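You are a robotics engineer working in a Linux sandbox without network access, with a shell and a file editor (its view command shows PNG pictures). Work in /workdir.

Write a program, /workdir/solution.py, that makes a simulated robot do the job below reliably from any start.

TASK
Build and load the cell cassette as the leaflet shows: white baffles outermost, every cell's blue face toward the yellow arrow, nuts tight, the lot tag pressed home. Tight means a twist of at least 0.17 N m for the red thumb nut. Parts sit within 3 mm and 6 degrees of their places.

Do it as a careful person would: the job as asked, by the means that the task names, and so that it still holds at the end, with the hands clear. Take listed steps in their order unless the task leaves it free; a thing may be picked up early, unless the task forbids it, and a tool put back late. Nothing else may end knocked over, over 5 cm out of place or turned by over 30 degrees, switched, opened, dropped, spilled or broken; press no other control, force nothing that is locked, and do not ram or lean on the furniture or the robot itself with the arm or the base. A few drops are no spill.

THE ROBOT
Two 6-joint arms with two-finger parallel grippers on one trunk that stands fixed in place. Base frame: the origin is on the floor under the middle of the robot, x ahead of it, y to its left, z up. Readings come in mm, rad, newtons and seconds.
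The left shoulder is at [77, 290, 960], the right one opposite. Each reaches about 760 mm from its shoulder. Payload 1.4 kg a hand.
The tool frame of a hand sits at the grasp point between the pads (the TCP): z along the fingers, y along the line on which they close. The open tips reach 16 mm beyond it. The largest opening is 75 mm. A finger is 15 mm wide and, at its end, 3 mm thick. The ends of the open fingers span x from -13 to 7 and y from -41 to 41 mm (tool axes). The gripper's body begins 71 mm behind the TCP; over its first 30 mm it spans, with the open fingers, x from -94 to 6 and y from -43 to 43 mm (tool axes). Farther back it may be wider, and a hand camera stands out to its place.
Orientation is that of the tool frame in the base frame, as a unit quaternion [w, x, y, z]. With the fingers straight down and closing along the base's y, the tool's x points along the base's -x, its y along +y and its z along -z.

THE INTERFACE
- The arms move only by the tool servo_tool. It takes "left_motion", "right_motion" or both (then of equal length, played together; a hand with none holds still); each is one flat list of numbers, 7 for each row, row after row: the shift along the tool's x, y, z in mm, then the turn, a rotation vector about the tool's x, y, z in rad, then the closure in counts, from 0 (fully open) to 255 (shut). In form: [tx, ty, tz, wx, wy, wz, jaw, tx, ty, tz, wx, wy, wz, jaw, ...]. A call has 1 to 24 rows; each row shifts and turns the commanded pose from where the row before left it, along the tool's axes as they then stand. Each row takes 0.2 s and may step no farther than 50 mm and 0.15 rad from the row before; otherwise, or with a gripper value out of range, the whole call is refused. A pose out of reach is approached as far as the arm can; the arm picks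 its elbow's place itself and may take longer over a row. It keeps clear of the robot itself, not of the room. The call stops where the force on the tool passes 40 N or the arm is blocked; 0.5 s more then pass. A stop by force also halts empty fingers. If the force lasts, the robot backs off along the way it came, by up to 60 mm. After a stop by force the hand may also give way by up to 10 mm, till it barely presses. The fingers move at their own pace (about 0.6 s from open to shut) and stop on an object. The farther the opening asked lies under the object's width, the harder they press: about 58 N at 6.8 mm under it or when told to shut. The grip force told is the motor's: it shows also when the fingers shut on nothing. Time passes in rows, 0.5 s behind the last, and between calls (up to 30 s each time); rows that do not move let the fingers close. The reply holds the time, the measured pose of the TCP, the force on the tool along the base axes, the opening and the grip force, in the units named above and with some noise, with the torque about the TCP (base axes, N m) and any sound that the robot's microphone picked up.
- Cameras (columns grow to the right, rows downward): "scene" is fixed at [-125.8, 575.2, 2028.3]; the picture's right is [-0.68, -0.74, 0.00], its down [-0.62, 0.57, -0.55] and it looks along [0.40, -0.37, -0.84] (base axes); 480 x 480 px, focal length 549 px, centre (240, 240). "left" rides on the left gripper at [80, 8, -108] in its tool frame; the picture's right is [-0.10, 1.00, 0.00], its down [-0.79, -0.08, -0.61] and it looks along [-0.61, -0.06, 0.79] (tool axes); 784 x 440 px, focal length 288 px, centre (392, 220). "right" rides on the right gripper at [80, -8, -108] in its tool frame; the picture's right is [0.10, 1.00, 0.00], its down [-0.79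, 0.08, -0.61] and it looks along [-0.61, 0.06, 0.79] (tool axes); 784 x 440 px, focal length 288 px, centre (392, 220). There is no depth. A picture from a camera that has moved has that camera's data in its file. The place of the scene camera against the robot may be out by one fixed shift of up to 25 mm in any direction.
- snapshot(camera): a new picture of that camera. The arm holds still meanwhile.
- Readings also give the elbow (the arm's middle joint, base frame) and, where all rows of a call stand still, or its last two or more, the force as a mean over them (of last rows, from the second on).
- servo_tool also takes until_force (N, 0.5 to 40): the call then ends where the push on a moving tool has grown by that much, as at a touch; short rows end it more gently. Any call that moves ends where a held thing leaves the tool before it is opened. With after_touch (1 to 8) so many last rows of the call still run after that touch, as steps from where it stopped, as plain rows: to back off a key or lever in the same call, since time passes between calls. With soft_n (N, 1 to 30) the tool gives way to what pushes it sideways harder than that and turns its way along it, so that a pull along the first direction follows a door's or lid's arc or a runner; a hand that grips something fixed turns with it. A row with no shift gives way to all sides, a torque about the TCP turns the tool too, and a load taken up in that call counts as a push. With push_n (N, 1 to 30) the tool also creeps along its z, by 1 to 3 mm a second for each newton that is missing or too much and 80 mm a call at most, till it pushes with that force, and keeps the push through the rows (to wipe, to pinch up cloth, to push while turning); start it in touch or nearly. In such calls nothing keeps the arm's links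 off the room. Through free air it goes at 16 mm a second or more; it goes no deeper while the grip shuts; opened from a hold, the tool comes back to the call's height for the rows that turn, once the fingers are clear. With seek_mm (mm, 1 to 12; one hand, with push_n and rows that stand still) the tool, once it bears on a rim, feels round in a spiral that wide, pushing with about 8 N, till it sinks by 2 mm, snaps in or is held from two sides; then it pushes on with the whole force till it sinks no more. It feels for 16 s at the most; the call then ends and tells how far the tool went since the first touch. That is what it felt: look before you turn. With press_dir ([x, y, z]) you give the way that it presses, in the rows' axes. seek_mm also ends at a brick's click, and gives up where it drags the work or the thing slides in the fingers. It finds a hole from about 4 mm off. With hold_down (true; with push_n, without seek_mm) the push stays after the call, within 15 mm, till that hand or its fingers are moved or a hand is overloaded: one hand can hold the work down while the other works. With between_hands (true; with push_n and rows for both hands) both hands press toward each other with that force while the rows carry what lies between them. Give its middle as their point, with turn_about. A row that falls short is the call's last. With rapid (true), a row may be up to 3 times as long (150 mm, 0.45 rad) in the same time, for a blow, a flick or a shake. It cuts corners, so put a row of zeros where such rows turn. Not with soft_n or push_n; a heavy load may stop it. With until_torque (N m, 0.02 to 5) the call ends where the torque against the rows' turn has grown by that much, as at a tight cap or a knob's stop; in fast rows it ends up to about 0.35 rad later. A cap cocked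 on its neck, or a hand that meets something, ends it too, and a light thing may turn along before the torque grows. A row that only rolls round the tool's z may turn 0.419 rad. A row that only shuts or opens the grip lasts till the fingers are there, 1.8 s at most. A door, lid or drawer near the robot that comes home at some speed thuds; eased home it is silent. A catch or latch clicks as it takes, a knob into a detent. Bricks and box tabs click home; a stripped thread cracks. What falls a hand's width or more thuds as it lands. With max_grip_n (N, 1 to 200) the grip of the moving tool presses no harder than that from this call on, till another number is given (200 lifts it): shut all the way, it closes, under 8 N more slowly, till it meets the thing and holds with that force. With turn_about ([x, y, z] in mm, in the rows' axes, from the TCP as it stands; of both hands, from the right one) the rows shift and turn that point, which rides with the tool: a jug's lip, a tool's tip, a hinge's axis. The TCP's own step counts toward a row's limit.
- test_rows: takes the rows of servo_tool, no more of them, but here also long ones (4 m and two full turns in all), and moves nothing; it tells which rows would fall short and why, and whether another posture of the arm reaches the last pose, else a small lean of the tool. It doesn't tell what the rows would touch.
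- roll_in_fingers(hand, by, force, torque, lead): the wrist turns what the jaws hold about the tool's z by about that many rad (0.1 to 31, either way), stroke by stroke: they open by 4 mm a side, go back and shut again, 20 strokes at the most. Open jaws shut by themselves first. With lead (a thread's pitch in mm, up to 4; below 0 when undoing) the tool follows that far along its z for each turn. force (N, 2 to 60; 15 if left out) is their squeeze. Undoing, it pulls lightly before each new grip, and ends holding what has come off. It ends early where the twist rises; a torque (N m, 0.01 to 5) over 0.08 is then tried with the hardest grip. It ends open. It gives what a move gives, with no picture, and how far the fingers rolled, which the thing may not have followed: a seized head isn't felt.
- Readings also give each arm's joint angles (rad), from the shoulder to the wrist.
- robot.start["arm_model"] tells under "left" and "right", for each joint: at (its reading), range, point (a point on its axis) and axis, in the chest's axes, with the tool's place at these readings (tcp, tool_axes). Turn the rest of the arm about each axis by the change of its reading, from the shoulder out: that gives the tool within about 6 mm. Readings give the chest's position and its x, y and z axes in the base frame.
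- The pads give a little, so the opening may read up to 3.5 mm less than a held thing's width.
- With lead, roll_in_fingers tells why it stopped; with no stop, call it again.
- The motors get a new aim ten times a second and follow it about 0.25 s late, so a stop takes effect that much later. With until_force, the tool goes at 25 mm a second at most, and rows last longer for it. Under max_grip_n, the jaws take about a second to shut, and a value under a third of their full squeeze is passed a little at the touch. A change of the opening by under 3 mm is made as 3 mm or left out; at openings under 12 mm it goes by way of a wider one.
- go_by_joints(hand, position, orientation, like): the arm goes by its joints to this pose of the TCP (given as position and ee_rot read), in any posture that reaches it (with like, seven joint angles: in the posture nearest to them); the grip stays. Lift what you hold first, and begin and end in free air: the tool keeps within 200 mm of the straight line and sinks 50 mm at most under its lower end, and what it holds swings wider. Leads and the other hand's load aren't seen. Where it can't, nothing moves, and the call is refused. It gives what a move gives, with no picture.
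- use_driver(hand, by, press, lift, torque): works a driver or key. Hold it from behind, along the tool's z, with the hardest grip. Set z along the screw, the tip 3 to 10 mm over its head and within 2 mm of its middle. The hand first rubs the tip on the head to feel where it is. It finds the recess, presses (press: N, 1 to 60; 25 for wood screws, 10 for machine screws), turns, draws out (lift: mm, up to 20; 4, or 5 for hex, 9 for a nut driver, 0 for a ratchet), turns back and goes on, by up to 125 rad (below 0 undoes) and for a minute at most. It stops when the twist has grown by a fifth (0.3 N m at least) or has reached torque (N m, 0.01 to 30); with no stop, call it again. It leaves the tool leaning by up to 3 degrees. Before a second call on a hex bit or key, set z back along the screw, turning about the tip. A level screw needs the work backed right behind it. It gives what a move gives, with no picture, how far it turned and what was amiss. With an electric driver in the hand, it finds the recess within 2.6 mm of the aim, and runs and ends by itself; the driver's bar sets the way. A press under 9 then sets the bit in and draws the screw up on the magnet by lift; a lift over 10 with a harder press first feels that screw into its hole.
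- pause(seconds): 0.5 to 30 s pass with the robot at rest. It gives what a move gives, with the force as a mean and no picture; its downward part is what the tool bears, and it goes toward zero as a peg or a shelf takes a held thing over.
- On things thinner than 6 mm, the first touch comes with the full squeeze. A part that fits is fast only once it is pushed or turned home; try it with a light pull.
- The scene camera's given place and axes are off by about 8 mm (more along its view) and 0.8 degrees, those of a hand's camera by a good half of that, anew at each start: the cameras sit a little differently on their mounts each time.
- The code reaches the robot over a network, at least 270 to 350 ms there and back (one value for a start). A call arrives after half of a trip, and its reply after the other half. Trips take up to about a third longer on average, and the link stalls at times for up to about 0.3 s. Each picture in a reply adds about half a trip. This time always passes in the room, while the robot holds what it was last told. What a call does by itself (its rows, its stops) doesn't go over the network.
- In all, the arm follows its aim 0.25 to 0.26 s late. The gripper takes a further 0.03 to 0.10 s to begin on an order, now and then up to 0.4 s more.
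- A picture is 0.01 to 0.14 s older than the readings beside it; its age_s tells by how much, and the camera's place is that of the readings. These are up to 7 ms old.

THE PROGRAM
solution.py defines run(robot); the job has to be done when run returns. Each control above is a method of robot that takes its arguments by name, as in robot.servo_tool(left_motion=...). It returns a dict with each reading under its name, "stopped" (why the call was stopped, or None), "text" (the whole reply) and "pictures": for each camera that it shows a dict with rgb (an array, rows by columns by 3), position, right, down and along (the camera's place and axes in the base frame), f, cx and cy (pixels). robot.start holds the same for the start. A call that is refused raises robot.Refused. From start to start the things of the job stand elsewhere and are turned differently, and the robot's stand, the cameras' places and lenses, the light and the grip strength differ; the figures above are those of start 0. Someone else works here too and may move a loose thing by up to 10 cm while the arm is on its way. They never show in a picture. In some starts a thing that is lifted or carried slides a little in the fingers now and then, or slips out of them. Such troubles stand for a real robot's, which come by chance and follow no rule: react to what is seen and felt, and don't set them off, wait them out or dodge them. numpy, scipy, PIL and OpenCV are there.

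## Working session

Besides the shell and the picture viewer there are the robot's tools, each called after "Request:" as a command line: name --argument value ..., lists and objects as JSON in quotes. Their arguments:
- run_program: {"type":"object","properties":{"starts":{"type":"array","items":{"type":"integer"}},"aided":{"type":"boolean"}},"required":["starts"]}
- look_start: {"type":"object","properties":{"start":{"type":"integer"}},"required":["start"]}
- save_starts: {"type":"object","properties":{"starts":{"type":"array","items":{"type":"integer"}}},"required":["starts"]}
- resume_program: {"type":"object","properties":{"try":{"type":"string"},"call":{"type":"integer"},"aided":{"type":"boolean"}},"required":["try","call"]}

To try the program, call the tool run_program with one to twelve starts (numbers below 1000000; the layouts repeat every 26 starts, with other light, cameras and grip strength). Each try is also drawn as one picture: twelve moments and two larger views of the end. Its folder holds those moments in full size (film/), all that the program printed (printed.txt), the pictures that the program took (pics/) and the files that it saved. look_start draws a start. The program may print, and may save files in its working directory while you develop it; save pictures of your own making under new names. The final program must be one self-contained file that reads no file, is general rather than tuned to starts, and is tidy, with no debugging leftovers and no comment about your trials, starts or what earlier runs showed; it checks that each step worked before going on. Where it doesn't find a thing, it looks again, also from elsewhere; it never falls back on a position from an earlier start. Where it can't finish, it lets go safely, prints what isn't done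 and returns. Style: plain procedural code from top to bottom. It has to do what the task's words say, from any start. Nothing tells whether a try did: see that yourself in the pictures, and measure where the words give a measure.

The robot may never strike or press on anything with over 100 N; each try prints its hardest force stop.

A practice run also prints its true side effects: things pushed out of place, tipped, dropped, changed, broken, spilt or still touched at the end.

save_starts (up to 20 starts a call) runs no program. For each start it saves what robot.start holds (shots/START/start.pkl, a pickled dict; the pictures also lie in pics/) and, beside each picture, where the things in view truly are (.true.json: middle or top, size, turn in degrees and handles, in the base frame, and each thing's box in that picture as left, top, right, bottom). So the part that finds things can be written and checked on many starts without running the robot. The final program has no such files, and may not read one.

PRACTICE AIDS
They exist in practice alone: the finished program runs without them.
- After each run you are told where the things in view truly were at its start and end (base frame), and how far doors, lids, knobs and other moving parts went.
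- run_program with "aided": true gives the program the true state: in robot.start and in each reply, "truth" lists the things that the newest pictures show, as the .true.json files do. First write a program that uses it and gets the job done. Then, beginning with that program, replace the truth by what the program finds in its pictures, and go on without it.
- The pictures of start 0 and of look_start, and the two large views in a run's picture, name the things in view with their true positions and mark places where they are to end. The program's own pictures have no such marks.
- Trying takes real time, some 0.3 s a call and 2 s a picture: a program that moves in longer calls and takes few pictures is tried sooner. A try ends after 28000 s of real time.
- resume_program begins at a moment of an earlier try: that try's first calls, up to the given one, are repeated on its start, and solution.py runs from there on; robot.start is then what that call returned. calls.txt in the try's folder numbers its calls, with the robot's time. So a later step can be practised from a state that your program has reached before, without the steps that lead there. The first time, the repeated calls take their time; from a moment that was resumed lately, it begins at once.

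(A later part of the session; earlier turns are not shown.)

```bash
cd /workdir && ls && du -sh runs && wc -l src/*
```

```text
build.py
crop.py
dev
ds.sh
exp
final.py
fitgeo.py
geo.py
kin.py
kin0.py
lg.sh
mdl.py
mont.py
mv
pics
ps.sh
runs
shots
sol_032_dev.txt
solution.py
src
src_032
src_034
src_035
start0
top.py
v
z.py
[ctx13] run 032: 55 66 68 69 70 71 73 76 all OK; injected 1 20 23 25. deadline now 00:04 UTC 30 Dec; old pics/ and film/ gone
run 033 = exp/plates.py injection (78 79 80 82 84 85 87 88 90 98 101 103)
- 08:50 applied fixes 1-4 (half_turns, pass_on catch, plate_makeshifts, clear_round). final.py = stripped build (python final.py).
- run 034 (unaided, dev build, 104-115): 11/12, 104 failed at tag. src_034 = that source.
4.2G	runs
   143 src/10_math.py
   143 src/20_shapes.py
   204 src/30_belief.py
   280 src/40_vision.py
   258 src/45_find.py
   139 src/47_fallen.py
   274 src/50_motion.py
   116 src/55_survey.py
   442 src/60_plan.py
   458 src/70_skills.py
   396 src/75_arrange.py
   231 src/80_job.py
  3084 total
```

```bash
cd /workdir && cat src/80_job.py
```

```text
# ---------------------------------------------------------------- the job

def put_back(robot, hand, name):
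    """Puts a held part back into the slot that it came from. Returns whether that is in reach."""
    holder, pose = home[name]

    def above(z):
        return shift(z=z) @ world(holder) @ pose @ inverse(local[name])

    if ease(hand, above(0), 44) <= 0:
        return False
    heights = [z for z in (72, 58, 44, 26) if ease(hand, above(z)) > 0]
    travel(robot, hand, above(heights[0]))
    for z in heights:
        check_hold(robot, hand, holder)
        arrive(robot, hand, above(z), 0.8, 3)
    lower(robot, hand, name, inverse(world("base")) @ world(holder) @ pose)
    release(robot, hand, holder, pose)
    return True


def put_away(robot, hand):
    """Frees a hand: what it holds goes back to its slot, or down on the table."""
    name = held[hand]
    if name in home and held_as_usual(name) and put_back(robot, hand, name):
        return
    how, sides = as_held(name, HANDLING[kind(name)]), range(len(RESTS[kind(name)]))
    way = next(filter(None, (plan_stopover(name, how, (), False, side) for side in sides)), None)
    if way or held_as_usual(name) or not pass_on(robot, hand):
        set_down(robot, hand, way[2] if way else nearest_clearing(hand))
    else:
        put_away(robot, OTHER[hand])


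def empty_hands(robot):
    for hand in list(held):
        put_away(robot, hand)


def check_seat(robot, hand, name, seat):
    """Counts a part as mounted if it is seen in its seat."""
    if not in_seat(name, seat):
        look_from_side(robot, hand, name)
    if in_seat(name, seat):
        mounted[name] = seat
        if not HANDLING[kind(name)]["depth"]:
            put(name, "base", seat @ shift(*misses(name, seat).mean(0)[:2]), spread((0.4, 0.4, 0.15), 0.3))
    elif name == "tag" and has_toppled():
        lose(name)


def transfer(robot, name, hand, hold, seat):
    note("TRANSFER", name, hand, seat[:3, 3], (world(name) @ hold)[:3, 2])
    if hand not in held:
        pick(robot, hand, name, hold, HANDLING[kind(name)])
    if not insert(robot, hand, name, seat):
        put_away(robot, hand)
    elif release(robot, hand, "base", shift(z=max(0, height(name, seat))) @ seat):
        check_seat(robot, hand, name, seat)


def fasten(robot, name):
    """Presses the tag home or tightens a nut. Returns whether the part is finished."""
    if name == "tag":
        return press_home(robot)
    return kind(name) != "nut" or tighten(robot, name, *best_stroke(world(name)))


def nearest_seat(name):
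    return min(seats(name).reshape(-1, 4, 4), key=lambda seat: stride(world("base") @ seat, world(name)))


def miss_part(name):
    """Notes that a part has slipped out. If it was over a seat or its own slot, it will be sought there first."""
    places = [("base", shift(z=HANDLING[kind(name)]["depth"]) @ nearest_seat(name))] + [home.get(name)] * (name in home)
    for holder, pose in places:
        miss = offset(name, world(holder) @ pose)
        if norm(miss[:2]) < 6 and norm(miss[3:]) < 0.3:
            put(name, holder, pose, spread(1.0, 0.7))
            astray.add(name)
            return
    lose(name)


def adopt(robot, name):
    """A fallen part that turns up in a seat belongs to the base from then on."""
    seat = nearest_seat(name)
    if world(name)[2, 2] > 0.97 and abs(misses(name, seat) - (0, 0, HANDLING[kind(name)]["depth"])).max() < 4:
        put(name, "base", inverse(world("base")) @ world(name), spread(1.0, 0.7))
        check_seat(robot, state["view"]["hand"], name, seat)


def search_poses(name):
    """Hands and tool poses from which to look for a thing: first round its last place, then all over the table."""
    yield from itertools.islice(viewpoints(name, 130), 4 if name in fallen else 2)
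    for hand, lookout in itertools.product(sorted(HANDS, key=lambda h: -SIDE[h] * world(name)[1, 3]), LOOKOUTS):
        yield hand, near_lookout(hand, lookout, 1)


def seek(robot, name):
    """Looks for a thing that has gone. A part that stands nowhere is taken to have fallen."""
    if parent[name] is not None:
        if inspect(robot, name):
            astray.discard(name)
            if parent[name] == "base":
                check_seat(robot, state["view"]["hand"], name, nearest_seat(name))
            return
        lose(name)
    records, last = [], world(name)
    for hand, tool in search_poses(name):
        park(robot, OTHER[hand])
        travel(robot, hand, tool)
        if look(robot, hand)[name]:
            return
        if name in fallen:
            records.append(unexplained(state["view"]))
            if len(records) > 1 and locate(name, records[-6:]):
                astray.discard(name)
                if inspect(robot, name, needed=2 if len(records) < 5 else 1):
                    note("FOUND", name, middle(name), world(name)[2, :3])
                    adopt(robot, name)
                    return
                put(name, None, last)
                astray.add(name)
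                records.append(unexplained(state["view"]))
    if kind(name) in RESTS:
        fallen.add(name)


def recover(robot):
    """After a mishap: gives up what has slipped out, opens hands that carry nothing, and lifts the low ones."""
    for hand in HANDS:
        if hand in held and is_empty(hand):
            miss_part(held.pop(hand))
        if world(hand)[2, 3] < TABLE + (190 if hand in held else 110):
            if hand not in held and closure[hand] == counts(0):
                set_jaws(robot, hand, opening[hand] + 14)
            rise = max([z for z in range(10, 101, 10) if ease(hand, shift(z=z) @ world(hand)) > 0], default=10)
            slide(robot, hand, shift(z=rise) @ world(hand))


def mount_next(robot, todo):
    """Mounts one of these parts, or does one thing toward that. Returns whether there was a way."""
    if todo == ["tag"] and not examine(robot, "tag"):
        return True
    way = choose(todo)
    if way:
        transfer(robot, *way)
    return bool(way) or make_way(robot, todo)


def stretch_or_give_up(reason):
    """Allows the arms their whole reach. Raises RuntimeError if they have it already."""
    if state["reserve"] < 0.09:
        raise RuntimeError(reason)
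    state["reserve"] = 0.08


def advance(robot, todo):
    """Does the next piece of work on the parts that a step of the leaflet still needs, a stray one first."""
    lost = astray & {"base", *todo, *map(root, todo), *fallen}
    seated = [name for name in todo if name in mounted]
    lying = [name for name in todo if parent[name] == "base" or name in fallen and parent[name] is None]
    if set(held.values()) - set(todo):
        empty_hands(robot)
    elif lost:
        seek(robot, lost.pop())
    elif held:
        (hand, name), = held.items()
        way = held_as_usual(name) and choose([name])
        if way:
            transfer(robot, *way)
        elif not pass_on(robot, hand, held_as_usual(name)):
            put_away(robot, hand)
    elif seated:
        if (kind(seated[0]) == "nut" or seated == ["tag"] and not state["snapped"]) and not workable(seated):
            if not make_way(robot, seated):
                stretch_or_give_up("no way to fasten " + seated[0])
        elif fasten(robot, seated[0]):
            done.add(seated[0])
    elif not any(mount_next(robot, names) for names in (lying, [name for name in todo if name not in lying]) if names):
        stretch_or_give_up("no way to mount " + todo[0])


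def attempt(robot, action, *arguments):
    """Does a piece of work. After a mishap, an arm that was nearly stretched is spared more of its reach."""
    try:
        action(robot, *arguments)
    except LookupError as trouble:
        print("Trying again:", trouble)
        note("TROUBLE", trouble)
        stretched = min(leeway(joints[hand]) for hand in HANDS) < 0
        with contextlib.suppress(LookupError):
            recover(robot)
        state["reserve"] = min(state["reserve"] + 0.04 * stretched, 0.23)


def work(robot):
    wake(robot)
    survey(robot)
    checkpoint("survey")
    for step in STEPS:
        for name in SMALL * (step != ["tag"]):
            attempt(robot, fetch_early, name)
            attempt(robot, empty_hands)
        for _ in range(3 * (step == ["bar"])):
            attempt(robot, return_rack)
            attempt(robot, empty_hands)
        for _ in range(5 * len(step) + 12):
            todo = [name for name in step if name not in done]
            if todo:
                attempt(robot, advance, todo)
                checkpoint(todo[0])
        if not done.issuperset(step):
            raise RuntimeError("too many attempts")


def run(robot):
    try:
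        work(robot)
    except (RuntimeError, LookupError) as trouble:
        print("Giving up:", trouble)
    for hand in HANDS:
        with contextlib.suppress(LookupError):
            if hand in held:
                put_away(robot, hand)
            park(robot, hand)
    missing = [name for step in STEPS for name in step if name not in done]
    print("Not done: " + ", ".join(missing) if missing else "The cassette is built and loaded.")
```

```bash
cd /workdir && cat src/70_skills.py
```

```text
# ---------------------------------------------------------------- taking and placing

def look(robot, hand, *parts, again=False):
    """Takes a picture and brings all that shows in it up to date, these parts with special care.

    Things may have shifted a little, unless this is another look at the same moment. A thing that
    is not where it was is sought nearby. Returns for each thing whether it was seen.
    """
    view = state["view"] = make_view(*picture(robot, hand))
    for name in () if again else lying_about(None):
        loosen_on_table(name, 0.6, 0.3)
        for part in with_contents(name)[1:]:
            loosen(part, spread((0.1, 0.1, 0), 0.05))
    seen = take_in(view)
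    for name in lying_about(None):
        if name in fallen:
            seen.setdefault(name, False)
        elif name in astray or (seen[name] is False and (name in map(root, parts) or in_plain_view(view, name))):
            seen[name] = find(view, name, np.inf if name in astray else 130)
            note("SOUGHT", name, seen[name])
        if seen[name]:
            astray.discard(name)
    seen.update({name: confirm(view, name) for name in {*held.values(), *parts} - set(seen)})
    trace(view, "look")
    return seen


def look_from_side(robot, hand, name):
    """Lets the other hand look at what this one works on, since a camera hardly sees shifts along its line of sight."""
    with contextlib.suppress(LookupError):
        for pose in itertools.islice(side_views(OTHER[hand], name), 2):
            if stride(world(OTHER[hand]), pose) > 1:
                travel(robot, OTHER[hand], pose)
            seen = look(robot, OTHER[hand], name, again=True)[name]
            note("side view", name, norm(middle(name) - world(OTHER[hand] + " eye")[:3, 3]), seen)
            if seen:
                return
    note("NO SIDE VIEW")


def in_plain_view(view, name):
    eye = world(view["hand"] + " eye")[:3, 3]
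    whole = len(exposed(name, eye, [name])["at"])
    return len(visible(view, name)["at"]) > 0.6 * whole and norm(eye - world(name)[:3, 3]) < 330


def examine(robot, name):
    """Takes a close look at a part that was found from afar and works out afresh which way it points.

    If it does not lie flat on the table, it will be sought like a fallen one. Returns whether it is made out.
    """
    if name not in fallen and parent[name] is None:
        astray.add(name)
        if not inspect(robot, name):
            fallen.add(name)
    return name not in astray


def inspect(robot, name, distance=60, tries=3, needed=1):
    """Looks at a thing from up to so many different sides until it has been seen so often. Returns whether it was."""
    for hand, tool in itertools.islice(viewpoints(name, distance), tries):
        travel(robot, hand, tool)
        needed -= bool(look(robot, hand, name)[name])
        if not needed:
            break
    return not needed


def grounded(name):
    """The pose of a part moved straight down or up until it touches the table."""
    return shift(z=TABLE - carry(world(name), shape[name]["skin"])[:, 2].min()) @ world(name)


def lose(name):
    """Notes that a part has fallen, to somewhere about under its last place."""
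    put(name, None, grounded(name))
    astray.add(name)
    fallen.add(name)
    mounted.pop(name, None)


def expect(name, pose, seen):
    """Raises LookupError unless a thing, if it showed in the last look, is about at this pose."""
    if seen[name] is False and parent[name] not in HANDS:
        astray.add(name if seen[root(name)] and name not in done else root(name))
    if seen[name] is False or stride(pose, world(name)) > 45:
        raise LookupError(name + " is not where it was")


def offset(name, pose):
    """The twist from a pose to where a thing is, in the pose's axes."""
    return untwist(inverse(pose) @ world(name))


def back_off(robot, hand):
    tool = world(hand)
    follow(robot, hand, straight(hand, tool, raised(tool)) + straight(hand, raised(tool), stand_off(hand, tool)), 14)


def grip(robot, hand, name, hold, how):
    """Shuts the hand on a thing. Raises LookupError if it has moved or the opening comes out wrong."""
    planned = world(name)

    def aim_anew():
        expect(name, planned, look(robot, hand, name))
        return world(name) @ hold

    closure[hand] = counts(how["jaws"])
    spoilt.append(planned @ hold)
    travel(robot, hand, stand_off(hand, planned @ hold))
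    tool = aim_anew()
    slide(robot, hand, first_in_reach(hand, [raised(tool, z) for z in (30, 22)]), 14)
    arrive(robot, hand, raised(tool), 2.0, 2)
    tool = aim_anew()
    for _ in range(3):
        slide(robot, hand, raised(tool, -how["sink"]), 7)
        miss = norm(offset(hand, raised(tool, -0.8 * how["sink"]))[:3])
        note("at grasp", name, offset(hand, tool) * (1, 1, 1, 57, 57, 57), state["reply"][hand + "_ft_force"])
        if miss < 3:
            break
        learn_droop(hand, 0.6)
    if miss < 7:
        set_jaws(robot, hand, 0, max_grip_n=how["squeeze"])
        note("shut", opening[hand])
    if is_empty(hand) or not -2.5 < opening[hand] - how["width"] < 2:
        set_jaws(robot, hand, how["jaws"])
        back_off(robot, hand)
        if kind(name) in RESTS and parent[name] is None:
            astray.add(name)
        raise LookupError("no grip on " + name)
    spoilt.pop()


def take(robot, hand, name, hold, how):
    """Grips a part and lets it ride on the hand from then on."""
    grip(robot, hand, name, hold, how)
    slip = untwist(inverse(world(hand)) @ world(name) @ hold) * (1, 0, 1, 0, 1, 0)
    if parent[name] in CONTENTS:
        home[name] = parent[name], local[name]
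    put(name, hand, twist(slip) @ inverse(hold), IN_GRIP, world(hand))
    held[hand] = name


def pick(robot, hand, name, hold, how):
    rise = lift(name, how)
    take(robot, hand, name, hold, how)
    slide(robot, hand, raised(world(hand), rise), 7)
    check_hold(robot, hand)
    note("in hand", untwist(local[name] @ hold) * (1, 1, 1, 57, 57, 57))


def pass_on(robot, giver, onward=False, writer=None):
    """Gives what a hand holds to the other. Returns whether that was done."""
    name = held[giver]
    usual, taker = HANDLING[kind(name)], OTHER[giver]
    way = kind(name) not in ROUND and plan_handover(name, as_held(name, usual), onward, writer)
    note("HANDOVER", name, giver, way and (way[2][:3], way[3][:3, 3]))
    if way:
        travel(robot, giver, way[2] @ way[1])
        try:
            take(robot, taker, name, way[3], usual)
        except LookupError:
            if is_empty(giver):
                raise
            set_jaws(robot, taker, usual["jaws"])
            return False
        del held[giver]
        set_jaws(robot, giver, opening[giver] + 15)
        slide(robot, giver, first_in_reach(giver, [world(giver) @ shift(z=-back) for back in (50, 35, 22)]))
        park(robot, giver)
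        check_hold(robot, taker)
        note("in hand", untwist(local[name] @ way[3]) * (1, 1, 1, 57, 57, 57))
    return bool(way)


def is_empty(hand):
    return opening[hand] < 1.2


def check_hold(robot, hand, *goals):
    """Looks at what a hand holds and returns whether it is made out.

    Raises LookupError if it is lost, or if where it should go has moved.
    """
    if is_empty(hand):
        raise LookupError(held[hand] + " has slipped out")
    before = [world(name) for name in goals]
    seen = look(robot, hand, *goals)
    note("POOR HOLD", held[hand]) if not seen[held[hand]] else 0
    for name, pose in zip(goals, before):
        expect(name, pose, seen)
    return seen[held[hand]]


def release(robot, hand, holder, pose):
    """Opens the hand on a thing that should now have this pose in that holder. Returns whether it is seen."""
    name = held.pop(hand)
    bear(robot, hand)
    set_jaws(robot, hand, opening[hand] + 15)
    put(name, holder, pose, spread(1.0, 0.7) * (holder is not None))
    if holder is None:
        loosen_on_table(name, 4, 4)
    back_off(robot, hand)
    if look(robot, hand, name)[name] or inspect(robot, name):
        return True
    lose(name)
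    return False


def set_down(robot, hand, spot):
    name = held[hand]
    travel(robot, hand, ABOVE @ spot @ inverse(local[name]))
    check_hold(robot, hand)
    arrive(robot, hand, shift(z=10) @ spot @ inverse(local[name]), 1.5, 2)
    slide(robot, hand, shift(z=-3) @ spot @ inverse(local[name]), 4)
    rest(robot, hand)
    release(robot, hand, None, spot)


def misses(name, seat):
    """How far each tip of a thing is from its place in a seat on the base, in the seat's axes."""
    tips = HANDLING[kind(name)]["tips"]
    return carry(inverse(world("base") @ seat) @ world(name), tips) - tips


def height(name, seat):
    return misses(name, seat)[:, 2].max()


def is_down(name, seat):
    z = misses(name, seat)[:, 2] - HANDLING[kind(name)]["depth"]
    return z.mean() < 2.5 and z.max() < 5


def over(name, seat, z):
    """The tool pose that holds a thing this high over its seat."""
    return world("base") @ shift(z=z) @ seat @ inverse(local[name])


def line_up(robot, hand, name, seat):
    """Brings the held thing just over its seat. Returns whether it is seen to be near enough."""
    how = HANDLING[kind(name)]
    for allowed in (1.1, 1.4, 2.5):
        arrive(robot, hand, over(name, seat, how["entry"] + 3.5), how["slack"].min(), 3)
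        check_hold(robot, hand)
        note("hover", name, misses(name, seat).ravel())
        if norm(misses(name, seat)[:, :2] / how["slack"]).max() < allowed:
            return True
    return False


def jiggle(robot, hand, name, seat, size):
    """Sways a thing that has caught round its seat, under a light push."""
    t, level = np.linspace(0, 2 * math.pi, 60), height(name, seat) - 3.5
    sway = np.c_[np.sin(2 * t), np.sin(3 * t), np.sin(5 * t) / 200] * size
    poses = [over(name, seat @ shift(x, y) @ turn(Z, yaw), level) for x, y, yaw in sway]
    follow(robot, hand, joints_in_reach(hand, poses), 5)
    note("jiggled", name, misses(name, seat).ravel())


def lower(robot, hand, name, seat):
    """Lets the held thing down into its seat step by step, jiggling it where it catches. Returns whether it is down."""
    how, sizes = HANDLING[kind(name)], [5.0, 3.5, 2.5]
    while True:
        goal = max(height(name, seat) - 11, how["depth"] - 4)
        slide(robot, hand, over(name, seat, goal), 5)
        if goal < how["depth"] or height(name, seat) > goal + 5:
            rest(robot, hand)
            check_hold(robot, hand)
            note("down", name, misses(name, seat).ravel(), state["reply"][hand + "_ft_force"])
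            if is_down(name, seat):
                return True
            if height(name, seat) > goal + 4:
                if not sizes:
                    return False
                if len(sizes) < 3:
                    look_from_side(robot, hand, name)
                jiggle(robot, hand, name, seat, sizes.pop())


def push(robot, hand, forces):
    """Pushes straight down, harder and harder, until something snaps or the arm can do no more. Returns the former."""
    heard.clear()
    with contextlib.suppress(LookupError):
        for force in forces:
            bear(robot, hand, (0, 0, -force))
            note("push", force, state["reply"][hand + "_ft_force"], heard)
            if "snap" in " ".join(heard):
                break
    bear(robot, hand, (0, 0, -3))
    state["snapped"] = "snap" in " ".join(heard)
    return state["snapped"]


def resists_pull(robot, hand):
    bear(robot, hand)
    before = world(hand)
    slide(robot, hand, shift(z=8) @ before, 4)
    rest(robot, hand)
    note("pull", (world(hand) - before)[:3, 3], state["reply"][hand + "_ft_force"])
    return (world(hand) - before)[2, 3] < 2.5


def push_in(robot, hand, name, seat):
    """Dips the held tag into its hole and pushes it home, or at least far enough for it to stand."""
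    slide(robot, hand, over(name, seat, HANDLING["tag"]["depth"] - 1), 3)
    rest(robot, hand)
    check_hold(robot, hand)
    note("dipped", misses(name, seat).ravel(), state["reply"][hand + "_ft_force"])
    if norm(misses(name, seat)[0, :2]) > 1.8 and height(name, seat) > 8.8:
        return False
    for forces in ((7, 15), (15, 21, 26)):
        if push(robot, hand, forces):
            return True
        loosen(name, IN_GRIP, world(hand))
        loosen(hand, spread(1.5, 0.3))
        check_hold(robot, hand)
        look_from_side(robot, hand, name)
        note("pushed", forces, misses(name, seat).ravel())
        if height(name, seat) > 9.6:
            return False
        if height(name, seat) < 5.5 or norm(misses(name, seat)[0, :2]) > 3.5:
            break
        if len(forces) == 2 and height(name, seat) > 6.5:
            jiggle(robot, hand, name, seat, 3.0)
    return height(name, seat) < 6.2 and norm(misses(name, seat)[0, :2]) < 6 or resists_pull(robot, hand)


def insert(robot, hand, name, seat):
    """Puts the held part into its seat. Returns whether it went in; if not, it is still held.

    How far along the pads the small tag sits is hard to see, so later tries aim a little to either side.
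    """
    def clear():
        return first_in_reach(hand, [over(name, seat, HANDLING[kind(name)]["entry"] + z) for z in (14, 10, 6)])

    travel(robot, hand, clear())
    for tries, aside in enumerate((0, 0, 2.2, -2.2, 4.4, -4.4, 6.6, -6.6) if name == "tag" else (0,) * 4):
        loosen(name, 0.6 * IN_GRIP, world(hand))
        if check_hold(robot, hand, "base") is False and tries and name != "tag":
            break
        look_from_side(robot, hand, name)
        goal = shift(*aside * np.cross(UP, (inverse(world("base")) @ world(hand))[:3, 1])) @ seat
        if line_up(robot, hand, name, goal) and (push_in if name == "tag" else lower)(robot, hand, name, goal):
            return True
        slide(robot, hand, shift(z=(clear() - world(hand))[2, 3]) @ world(hand))
        learn_droop(hand)
    spoilt.append(over(name, seat, HANDLING[kind(name)]["depth"]))
    return False


def has_toppled():
    """Whether the last picture shows yellow round the tag's hole that a standing tag does not explain."""
    view = state["view"]
    yellow = (view["maps"][8 + COLOURS.index("yellow")] == 0) & ~taken_pixels(view, set(shape) - {"tag"})
    spots = carry(inverse(world("base")), table_points(view, np.argwhere(yellow)[:, ::-1], TABLE + 16))
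    note("stray", (norm(spots[:, :2] - TAG_HOLE) < 35).sum())
    return (norm(spots[:, :2] - TAG_HOLE) < 35).sum() >= 20


def in_seat(name, seat):
    """Whether a part is seen in its seat. Those that can only catch far above it need not be measured closely."""
    miss, upright = misses(name, seat), (inverse(seat) @ local[name])[2, 2] > math.cos(5 * DEG)
    note("IN SEAT", name, miss.ravel(), upright)
    allowed = 2.4 if kind(name) in ("comb", *ROUND) else 4.4
    return upright and abs(miss[:, :2]).max() < allowed and not (name == "tag" and has_toppled()) \
        and -5 < height(name, seat) < HANDLING[kind(name)]["depth"] + allowed


def press_home(robot):
    """Takes the standing tag from above and presses it down until it snaps or is seen to be home."""
    for force in (30, 34, 36):
        way = None if state["snapped"] else plan_press()
        if way is None:
            break
        hand = way[1]
        grip(robot, hand, "tag", way[2], TAG_PRESS)
        push(robot, hand, force * np.array([0.4, 0.65, 0.85, 1, 1]))
        bear(robot, hand)
        set_jaws(robot, hand, TAG_PRESS["jaws"])
        put("tag", "base", shift(z=1) @ mounted["tag"], spread((0.25, 0.25, 3), 0.5))
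        back_off(robot, hand)
        seen = look(robot, hand, "tag")["tag"] or inspect(robot, "tag")
        look_from_side(robot, hand, "tag")
        note("PRESSED", seen, state["snapped"], misses("tag", mounted["tag"]))
        if seen and force > 30 and height("tag", mounted["tag"]) < 0.9 and in_seat("tag", mounted["tag"]):
            return True
    return state["snapped"]


def twisting(hand):
    return state["reply"][hand + "_moment"][2]


def wrench(robot, hand):
    """Twists the firmly gripped nut on in small steps while it resists. Returns whether it has come tight.

    The joints' friction adds about 0.04 N m to the moment that is read.
    """
    before, moments, peak = world(hand), [], 0.0
    for lead in range(600, 1100, 25):
        bear(robot, hand, torque=(0, 0, -lead))
        moments.append(twisting(hand))
        note("wrench", lead, heading(before @ inverse(world(hand))) / DEG, moments[-1], opening[hand])
        if len(moments) > 2:
            peak = max(peak, np.mean(moments[-3:]))
            if not max(0.1, peak - 0.06) < np.mean(moments[-3:]) < 0.29 or heading(before @ inverse(world(hand))) > 0.8:
                break
    bear(robot, hand)
    return peak > 0.25


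def run_down(robot, hand, tools):
    """Turns the lightly gripped nut along these tool poses. Returns whether it began to resist."""
    for piece in np.array_split(tools, 3):
        with contextlib.suppress(LookupError):
            follow(robot, hand, joints_for(hand, piece), 40)
        note("stroke", opening[hand], offset(hand, piece[-1])[:3], twisting(hand))
        if twisting(hand) > 0.1 or state["reply"]["stopped"]:
            return True
    return False


def tighten(robot, name, hand, holds):
    """Runs a nut down in strokes with a grip so light that it slips at the end, then twists it tight."""
    seat, jaws, firm = mounted[name], HANDLING["nut"]["jaws"], False

    def tools():
        return world("base") @ shift(z=height(name, seat)) @ seat @ holds

    park(robot, OTHER[hand])
    closure[hand] = counts(jaws)
    travel(robot, hand, ABOVE @ tools()[0])
    expect(name, world(name), look(robot, hand, name))
    slide(robot, hand, tools()[0], 7)
    for _ in range(1200 // len(holds)):
        put(name, "base", shift(z=height(name, seat)) @ seat, spread((0.15, 0.15, 0.5), 0.2))
        if look(robot, hand, name)["base"] is False or stride(world(hand), tools()[0]) > 25:
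            break
        if norm(offset(hand, tools()[0])[:3]) > 1.5:
            arrive(robot, hand, tools()[0], 1.5, 2)
        note("NUT", name, height(name, seat), firm)
        set_jaws(robot, hand, 0, max_grip_n=200 if firm else 9)
        gripped = 22 < opening[hand] < 26.5
        tight = gripped and firm and wrench(robot, hand)
        firm = gripped and not firm and (run_down(robot, hand, tools()) or height(name, seat) < 0.6) \
            and height(name, seat) < 3
        set_jaws(robot, hand, jaws)
        if tight or not gripped:
            back_off(robot, hand)
            return tight
        stop = np.argmin([stride(tool, world(hand)) for tool in tools()])
        follow(robot, hand, joints_for(hand, tools()[stop::-1]), 40)
        learn_droop(hand, 0.5)
    back_off(robot, hand)
    return False
```

```bash
cd /workdir && cat src/75_arrange.py
```

```text
# ---------------------------------------------------------------- making room and bringing things into reach

HANDLES = {
    "base": handling(10, 22, grasps(itertools.product((-77, -33, -11, 11, 33, 77), (-40, 40)), 12, (0, 180))),
    "rack": handling(10, 22, grasps(itertools.product((-77, -33, 33, 77), (-45.5, 45.5)), 13, (0, 180))
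                     + grasps(itertools.product((-103, -101.5), (-45.5, 45.5)), 11, (0,), (45, 48, 51))
                     + grasps(itertools.product((103, 101.5), (-45.5, 45.5)), 11, (180,), (45, 48, 51))),
    "end plate": handling(12, 22, grasps(ALONG_PLATE, 50, (90, -90))),
}
UNDERSIDE = np.array([(95, 0, -110, 1), (-94, 0, -49, 1), (-94, 0, -240, 1)]).T


def stop_over(robot, name, avoid=(), onward=True, side=0, more_ways=()):
    """Moves a small part to a better spot on the table, if there is a way. Returns whether there was."""
    for how in [*ways_to_take(name), *more_ways]:
        way = plan_stopover(name, how, avoid, onward, side)
        if way:
            note("STOPOVER", name, way[0], way[2][:2, 3], side)
            pick(robot, way[0], name, way[1], how)
            set_down(robot, way[0], way[2])
            return True
    return False


def turn_over(robot, name):
    """Begins to turn a part that lies the wrong way, if there is a way. Returns whether there was.

    A round part is put down on a better side. A long one is picked up, to be passed to the other hand.
    """
    if kind(name) in ROUND:
        now, upside_down = side_of(name), world(name)[2, 2] < -0.9
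        for side in range(now - 1 if upside_down else 0, now + (now > 0)):
            for _ in range(12 if upside_down else 1):
                if stop_over(robot, name, (), False, side):
                    return True
                relabel(name, turn(Z, math.pi / 6 * upside_down))
        return False
    for how in ways_to_take(name) * (name in fallen):
        way = plan_handover(name, how, False)
        if way:
            pick(robot, way[0], name, way[1], how)
            return True
    return False


def nearness(name, poses):
    """For many poses of a part: the joints' leeway at its handiest grasp, below zero beyond reach."""
    return np.max([ease(hand, poses[:, None] @ HANDLING[kind(name)]["grasps"]).max(1) for hand in HANDS], 0)


def random_pull(name, hand):
    """A pull at a part, roughly toward the shoulder: frames behind it at both ends that point backward, and its way."""
    lying, sides = level(name, world(name)), norm(np.diff(footprint(name, world(name))[:3], axis=0))
    half = max(0, sides[0] / 2 - 24)
    lever = lying[:2, 0] * rng.uniform(-half, half)
    course = math.atan2(*((60, 300 * SIDE[hand]) - lying[:2, 3] - lever)[::-1]) + rng.uniform(-1.1, 1.1)
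    if half:
        course = heading(lying) + math.copysign(rng.uniform(1.1, 2.0), math.sin(course - heading(lying)))
    along, length = np.array([math.cos(course), math.sin(course)]), rng.uniform(30, 120)
    start = shift(*lying[:2, 3] + lever - (sides[1] / 2 + 13) * along, TABLE + 2.5) @ turn(Z, course + math.pi)
    square = np.array([-lever[1], lever[0]])
    spin = square @ along / (lever @ lever + half ** 2 / 3 + 20)
    moves = np.outer(np.linspace(0, length, 6), np.r_[along - spin * square, spin]) + (*lying[:2, 3], heading(lying))
    return start, shift(*along * (length + 11)) @ start, level_poses(*moves.T) @ inverse(lying) @ world(name)


def rakes(hand, name):
    """What a hand can pull a part with: a stick or, as None, its fingers; the grasp; the tool's pose in the pull's frame.

    Both stand steeply behind the part. The last item is the extra cost.
    """
    sticks = list(held.values()) or [other for other in ("bar", "comb 1", "comb 2")
                                     if other in lying_about(name) and graspable(other)][:1]
    yaws = [0] if kind(name) in ROUND else [0, -0.4, 0.4, -0.8, 0.8]
    for yaw, slant in itertools.product(yaws, (0.76, 0.9, 1.05, 1.25)):
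        tip = turn(Z, yaw) @ shift(12 / math.tan(slant)) @ turn(Y, slant)
        if not held:
            yield None, None, tip @ turn(Y, math.pi / 2) @ shift(-7.3, 0, -14.6), 0
        for stick in sticks * (OTHER[hand] not in held):
            hold = inverse(local[stick]) if held else LIKE_A_PEN[0]
            yield stick, hold, tip @ shift(-shape[stick]["high"][0]) @ turn(Z, math.pi * (hold[0, 3] > 0)) @ hold, 1


def plan_rake(name):
    """The pull that brings a part best into reach, or None.

    Returns the stick, the hand, the grasp, the tool's poses at both ends of the pull and the part's new pose.
    """
    options, found = [], []
    for hand in HANDS:
        starts, ends, ways = map(np.array, zip(*(random_pull(name, hand) for _ in range(500))))
        gain = nearness(name, np.r_[world(name)[None], ways[:, -1]]).clip(None, 0.4)
        for stick, hold, tool, extra in rakes(hand, name):
            spare = np.minimum(ease(hand, starts @ tool, 25), ease(hand, ends @ tool, 25))
            cost = strain(spare) / 12 + gain[0] - gain[1:] + extra
            options += [(cost[k], stick, hand, hold, starts[k] @ tool, ends[k] @ tool, ways[k])
                        for k in np.flatnonzero((spare > 0.02) & (gain[1:] > min(gain[0] + 0.03, 0.39)))]
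    for _, stick, hand, hold, start, end, way in sorted(options, key=lambda option: option[0])[:4000]:
        gaps = apart(footprint(name, way)[:, None],
                     np.array([footprint(other, world(other)) for other in lying_about(name) if other != stick]))
        room, points = room_for(hand, name, stick), carry(inverse(hold), shape[stick]["skin"]) if stick else TIP
        if (gaps >= np.minimum(gaps[0], 14)).all() and all(
                gap(carry(shift(z=4) @ pose, points), room) > 6 and has_room(hand, pose, 25 if stick else 12, room)
                for pose in [start] + between(start, end, 4)):
            found.append((stick, hand, hold, start, end, way[-1]))
            with supposing(name, way[-1], [stick] * bool(stick)):
                if graspable(name):
                    return found[-1]
            if len(found) > 20:
                break
    return found[0] if found else None


def plan_nudge(name):
    """A push with the fingertips, in any direction, after which a part that is hemmed in can be grasped, or None.

    Returns the same as plan_rake.
    """
    if (world(name) - grounded(name))[2, 3] > 4:
        return None
    patch, *others = (footprint(thing, world(thing)) for thing in [name] + lying_about(name))
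    tools, costs = map(np.array, zip(*grasps([(0, 0)], 2.5, range(0, 360, 15))))
    for length, course in itertools.product((45, 75, 110), rng.permutation(16) * math.pi / 8):
        along, sides = np.array([math.cos(course), math.sin(course)]), np.diff(patch[:3], axis=0)
        way = np.array([shift(*along * step) @ world(name) for step in np.linspace(0, length, 6)])
        patches = footprint(name, way)
        gaps = apart(patches[:, None], np.array(others))
        with supposing(name, way[-1]):
            if (gaps < np.minimum(gaps[0] - 2, 8)).any() or not on_safe_table(patches[-1]) or not graspable(name):
                continue
        behind = 0.5 / abs(sides @ along / norm(sides) ** 2).max() + 16
        starts, ends = (shift(*patch.mean(0) + step * along, TABLE) @ tools for step in (-behind, length + 9 - behind))
        for hand in HANDS:
            spare, room = np.minimum(ease(hand, starts, 25), ease(hand, ends, 25)), room_for(hand, name)
            for k in np.argsort(costs + strain(spare)):
                if spare[k] > 0.05 and has_room(hand, starts[k], 12, room_for(hand)) \
                        and all(has_room(hand, pose, 12, room) for pose in between(starts[k], ends[k], 4)):
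                    return None, hand, None, starts[k], ends[k], way[-1]
    return None


def fetch_stick(robot, hand, stick):
    """Has the other hand put a stick into this one like a pen. If need be, this one picks it up first."""
    how = HANDLING[kind(stick)]
    way = plan_handover(stick, how, True, hand) or plan_handover(stick, how, False)
    if way:
        pick(robot, way[0], stick, way[1], how)
    if hand in held:
        pass_on(robot, hand)
    if not (OTHER[hand] in held and pass_on(robot, OTHER[hand], True, hand)):
        raise LookupError("no way to fetch " + stick)


def rake(robot, name, planner):
    """Slides a part that no grasp reaches with the fingers, the bar or a comb. Returns whether there was a way."""
    inspect(robot, name)
    for pulls in range(7):
        way = None if name in astray or graspable(name) else planner(name)
        if way is None:
            break
        stick, hand, hold, *tools, goal = way
        note("RAKE", name, stick, hand, tools[0][:3, 3], tools[0][:3, 2], tools[1][:2, 3], goal[:2, 3])
        if not stick:
            set_jaws(robot, hand, 12)
        elif hand not in held:
            fetch_stick(robot, hand, stick)
            continue
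        travel(robot, hand, ABOVE @ tools[0])
        if stick:
            check_hold(robot, hand)
        else:
            expect(name, world(name), look(robot, hand, name))
        start, end = tools @ (inverse(local[stick] @ hold) if stick else shift(2, 0, 2))
        arrive(robot, hand, shift(z=14) @ start, 1.5, 2)
        put(name, None, goal)
        astray.add(name)
        for pose in (start, end, ABOVE @ end):
            slide(robot, hand, pose, 6)
        inspect(robot, name, 110)
        note("RAKED", name, name in astray, world(name)[:2, 3])
    empty_hands(robot)
    return pulls > 0


def prospect(name, poses):
    """For many poses of the base or the rack: how scarce the grasps would be for all the work that is left."""
    def placed(part):
        return (poses @ inverse(world(name)) if root(part) == name else np.eye(4)[None]) @ world(part)

    total = np.zeros(len(poses))
    for step in STEPS:
        parts = [part for part in step if part not in done]
        if parts:
            how, places = HANDLING[kind(parts[0])], seats(parts[0])
            places = places[:, :1] if kind(parts[0]) == "nut" else places
            goals = placed("base")[:, None, None, None] @ places[:, :, None] @ how["grasps"]
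            weights, share = np.exp(-how["costs"] / 2) / np.exp(-how["costs"] / 2).sum(), 0.002
            for hand in HANDS:
                off_table = (goals[..., 2, :] @ UNDERSIDE).min(-1) > TABLE + 4
                ends = ((ease(hand, goals, how["entry"] + 6) > 0.05) & off_table).any(2)
                starts = [ease(hand, placed(part)[:, None] @ how["grasps"], how["lift"]) > 0.05 for part in parts]
                starts = np.stack(np.broadcast_arrays(*starts), 1) | (parts[0] in SMALL)
                share = share + (starts * weights) @ np.swapaxes(ends, 1, 2)
            total = total - np.log(share).mean((1, 2)) - np.log(share.max(2).min(1))
    return total


def courses(name, count, centre, scatter):
    """Random straight ways of a thing to places round the pose centre that only small parts obstruct.

    Returns the poses along each way and, for each small part, which ways it obstructs.
    """
    now = np.r_[world(name)[:2, 3], heading(world(name))]
    steps = np.r_[centre[:2, 3] - now[:2], wrap(heading(centre) - now[2])] \
        + rng.normal(size=(20 * count, 3)) * scatter * rng.uniform(0.2, 1, (20 * count, 1))
    ways = level_poses(*np.moveaxis(now + steps[:, None] * np.linspace(0, 1, 7)[:, None], -1, 0))
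    patches, blocked = footprint(name, ways), {}
    free = on_safe_table(patches[:, -1], 10)
    for other in lying_about(name):
        gaps = apart(patches, footprint(other, world(other)))
        hit = gaps.min(1) < min(12, gaps[0, 0] - 0.5)
        if other in SMALL:
            blocked[other] = hit | (gaps[:, -1] < min(26, gaps[0, 0] - 0.5))
        else:
            free &= ~hit
    keep = np.flatnonzero(free)[:count]
    return ways[keep], {other: hit[keep] for other, hit in blocked.items()}


def best_handle(name, way, starts):
    """By what, with which hand and with which grasp the base or the rack can be slid along a way, or None."""
    options = [(*found[:3], part) for part in starts for found in [plan(
        part, HANDLES[kind(part)], starts[part], way[-1:] @ inverse(world(name)) @ world(part), 22, name)] if found]
    if options:
        _, hand, hold, part = min(options, key=lambda option: option[0])
        return part, hand, hold
    return None


def best_course(name, ways, blocked, costs, limit, todo=()):
    """The cheapest way under a limit for which a hand has a handle; one that frees the parts todo is much cheaper.

    Returns the cost and, if there is one, the way with the parts to set aside, the handle, the hand and the grasp.
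    """
    handles = [name] + [part for part in mounted if kind(part) == "end plate" and name == "base"]
    starts = {part: open_grasps(part, HANDLES[kind(part)]) for part in handles}
    movable = {other: hit.any() and graspable(other) for other, hit in blocked.items()}
    costs, best = costs + sum(blocked.values()), (limit, None)
    for k in np.argsort(costs)[:120]:
        blockers = [other for other in blocked if blocked[other][k]]
        if costs[k] - 6 * bool(todo) < best[0] and all(movable[other] for other in blockers):
            with supposing(name, ways[k, -1], blockers):
                cost = costs[k] - 6 * (bool(todo) and workable(todo))
            handle = cost < best[0] and best_handle(name, ways[k], starts)
            if handle:
                note("course", name, costs[k], cost, ways[k, -1, :2, 3], heading(ways[k, -1]) / DEG, blockers, handle[:2])
                best = cost, (ways[k], blockers, *handle)
    return best


def workable(todo):
    """Whether one of these parts can be mounted or fastened as things stand, if need be by way of a stopover."""
    if todo[0] in mounted:
        return bool(plan_press() if todo[0] == "tag" else best_stroke(world(todo[0]))[0])
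    how, places = HANDLING[kind(todo[0])], seats(todo[0]).reshape(-1, 4, 4)
    for name in todo:
        start = {hand: np.maximum(ease(hand, world(name) @ how["grasps"], how["lift"]), name in SMALL) for hand in HANDS}
        if plan_mounting(name, start, places):
            if plan_mounting(name, open_grasps(name, how), places):
                return True
            if name in SMALL and any(plan_stopover(name, way) for way in ways_to_take(name)):
                return True
    return False


def plan_drag(todo):
    """The shift of the base or the rack that helps the work most, if possible one that frees these parts."""
    best = -0.3, None
    for name in ["base"] + ["rack"] * (parent[todo[0]] == "rack"):
        pose = world(name)
        ways, blocked = courses(name, 300, shift(-30) @ pose, (60, 70, 0.9 if name == "base" else 0.35))
        if len(ways):
            far = np.array([stride(pose, goal) for goal in ways[:, -1]])
            costs = prospect(name, ways[:, -1]) - prospect(name, pose[None]) + far / (150 if name == "base" else 40)
            found = best_course(name, ways, blocked, costs, best[0], todo)
            best = found if found[1] else best
    return best[1]


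def drag(robot, way, blockers, handle, hand, hold):
    """Slides the base or the rack along a way, leading the soft joints by the force and torque that it takes."""
    name, how = root(handle), HANDLES[kind(handle)]
    for other in blockers:
        if not stop_over(robot, other, list(footprint(name, way, 14)), False):
            raise LookupError("no place for " + other)
    park(robot, OTHER[hand])
    grip(robot, hand, handle, hold, how)
    rider, pull, limit = inverse(world(name)) @ world(hand), np.zeros(3), np.array([15, 15, 1200])
    steps = between(world(name), way[-1], int(stride(world(name), way[-1]) / 10) + 1)
    for k, pose in enumerate(steps + steps[-1:] * 5):
        tool = pose @ rider
        follow(robot, hand, [joints_for(hand, tool) + wind_up(hand, (*pull[:2], 0), (0, 0, pull[2]))], 12)
        miss = np.r_[(tool - world(hand))[:2, 3], heading(tool @ inverse(world(hand)))]
        note("drag", name, miss * (1, 1, 57), pull, offset(hand, tool)[2:5] * (1, 57, 57))
        if norm(miss[:2]) > 45 or (k >= len(steps) - 1 and norm(miss * (1, 1, 150)) < 4):
            break
        pull = (pull + miss * (0.18, 0.18, 4000)).clip(-limit, limit)
    bear(robot, hand)
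    pose = world(hand) @ inverse(rider)
    put(name, None, on_table(*pose[:2, 3], heading(pose)))
    loosen_on_table(name, 5, 3)
    set_jaws(robot, hand, how["jaws"])
    back_off(robot, hand)
    if not (look(robot, hand, name)[name] or inspect(robot, name)):
        astray.add(name)
    note("DRAGGED", name, offset(name, way[-1]) * (1, 1, 1, 57, 57, 57), offset(name, pose) * (1, 1, 1, 57, 57, 57))


def return_rack(robot):
    """Slides the rack back to where it stood, if it had to be moved far."""
    miss = offset("rack", state["rack"])
    if norm(miss[:2]) > 35 or abs(miss[5]) > 20 * DEG:
        ways, blocked = courses("rack", 200, state["rack"], (15, 15, 0.15))
        costs = np.array([stride(goal, state["rack"]) / 20 for goal in ways[:, -1]])
        course = best_course("rack", ways, blocked, costs, np.inf)[1]
        if course:
            drag(robot, *course)


def bring_into_reach(robot, name):
    """Rakes a part that no hand can grasp, or sets aside one that is in the way. Returns whether there was a way."""
    if graspable(name):
        return False
    others = [other for other in SMALL if parent[other] is None and other != name and graspable(other)]
    others.sort(key=lambda other: apart(*(footprint(n, world(n)) for n in (name, other))))
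    for test in (graspable, plan_rake, plan_nudge):
        if test(name):
            return rake(robot, name, test)
        for other in others[:2]:
            with supposing(name, world(name), [other]):
                frees = test(name)
            if frees and stop_over(robot, other, [footprint(name, world(name), 90)], False):
                return True
    return False


def plan_parting(name, patch):
    """The shift of the base or the rack that best takes it away from a patch of the table, or None."""
    pose = world(name)
    ways, blocked = courses(name, 300, pose, (70, 70, 0.3))
    if not len(ways) or apart(0.1 * patch + 0.9 * patch.mean(0), footprint(name, pose)) < -25:
        return None
    gained = np.minimum(apart(patch, footprint(name, ways[:, -1])), 50) - apart(patch, footprint(name, pose))
    far = np.array([stride(pose, goal) for goal in ways[:, -1]])
    return best_course(name, ways, blocked, far / 40 - gained / 10, -1)[1]


def clear_round(robot, name):
    """Moves the nearest neighbour away from a fallen part that is hemmed in. Returns whether there was a way."""
    patch, surroundings = (footprint(name, world(name), margin) for margin in (0, 90))
    gaps = {other: apart(patch, footprint(other, world(other))) for other in lying_about(name)}
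    for other in sorted((other for other in gaps if gaps[other] < 30), key=gaps.get):
        course = other in ("base", "rack") and plan_parting(other, patch)
        if course:
            drag(robot, *course)
        if course or other in SMALL and stop_over(robot, other, [surroundings], False, 0, AT_THE_ENDS.get(kind(other), ())):
            note("CLEARED", name, other)
            astray.add(name)
            return True
    return False


def fetch_early(robot, name):
    """Moves a small part that the finished cassette would cut off to where it can be taken later."""
    for _ in range(5):
        if parent[name] is not None or name in astray or graspable(name, built=True):
            return
        if not (stop_over(robot, name, onward=False) or turn_over(robot, name) or bring_into_reach(robot, name)):
            return


def make_way(robot, todo):
    """Does one thing toward making one of these parts workable. Returns whether there was a way."""
    loose = [name for name in todo if parent[name] is None]
    if any(name in SMALL and stop_over(robot, name) or turn_over(robot, name) for name in loose):
        return True
    if any(bring_into_reach(robot, name) for name in loose):
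        return True
    if any(clear_round(robot, name) for name in loose if name in fallen and not graspable(name)):
        return True
    course = plan_drag(todo)
    if course:
        drag(robot, *course)
    return bool(course)
```

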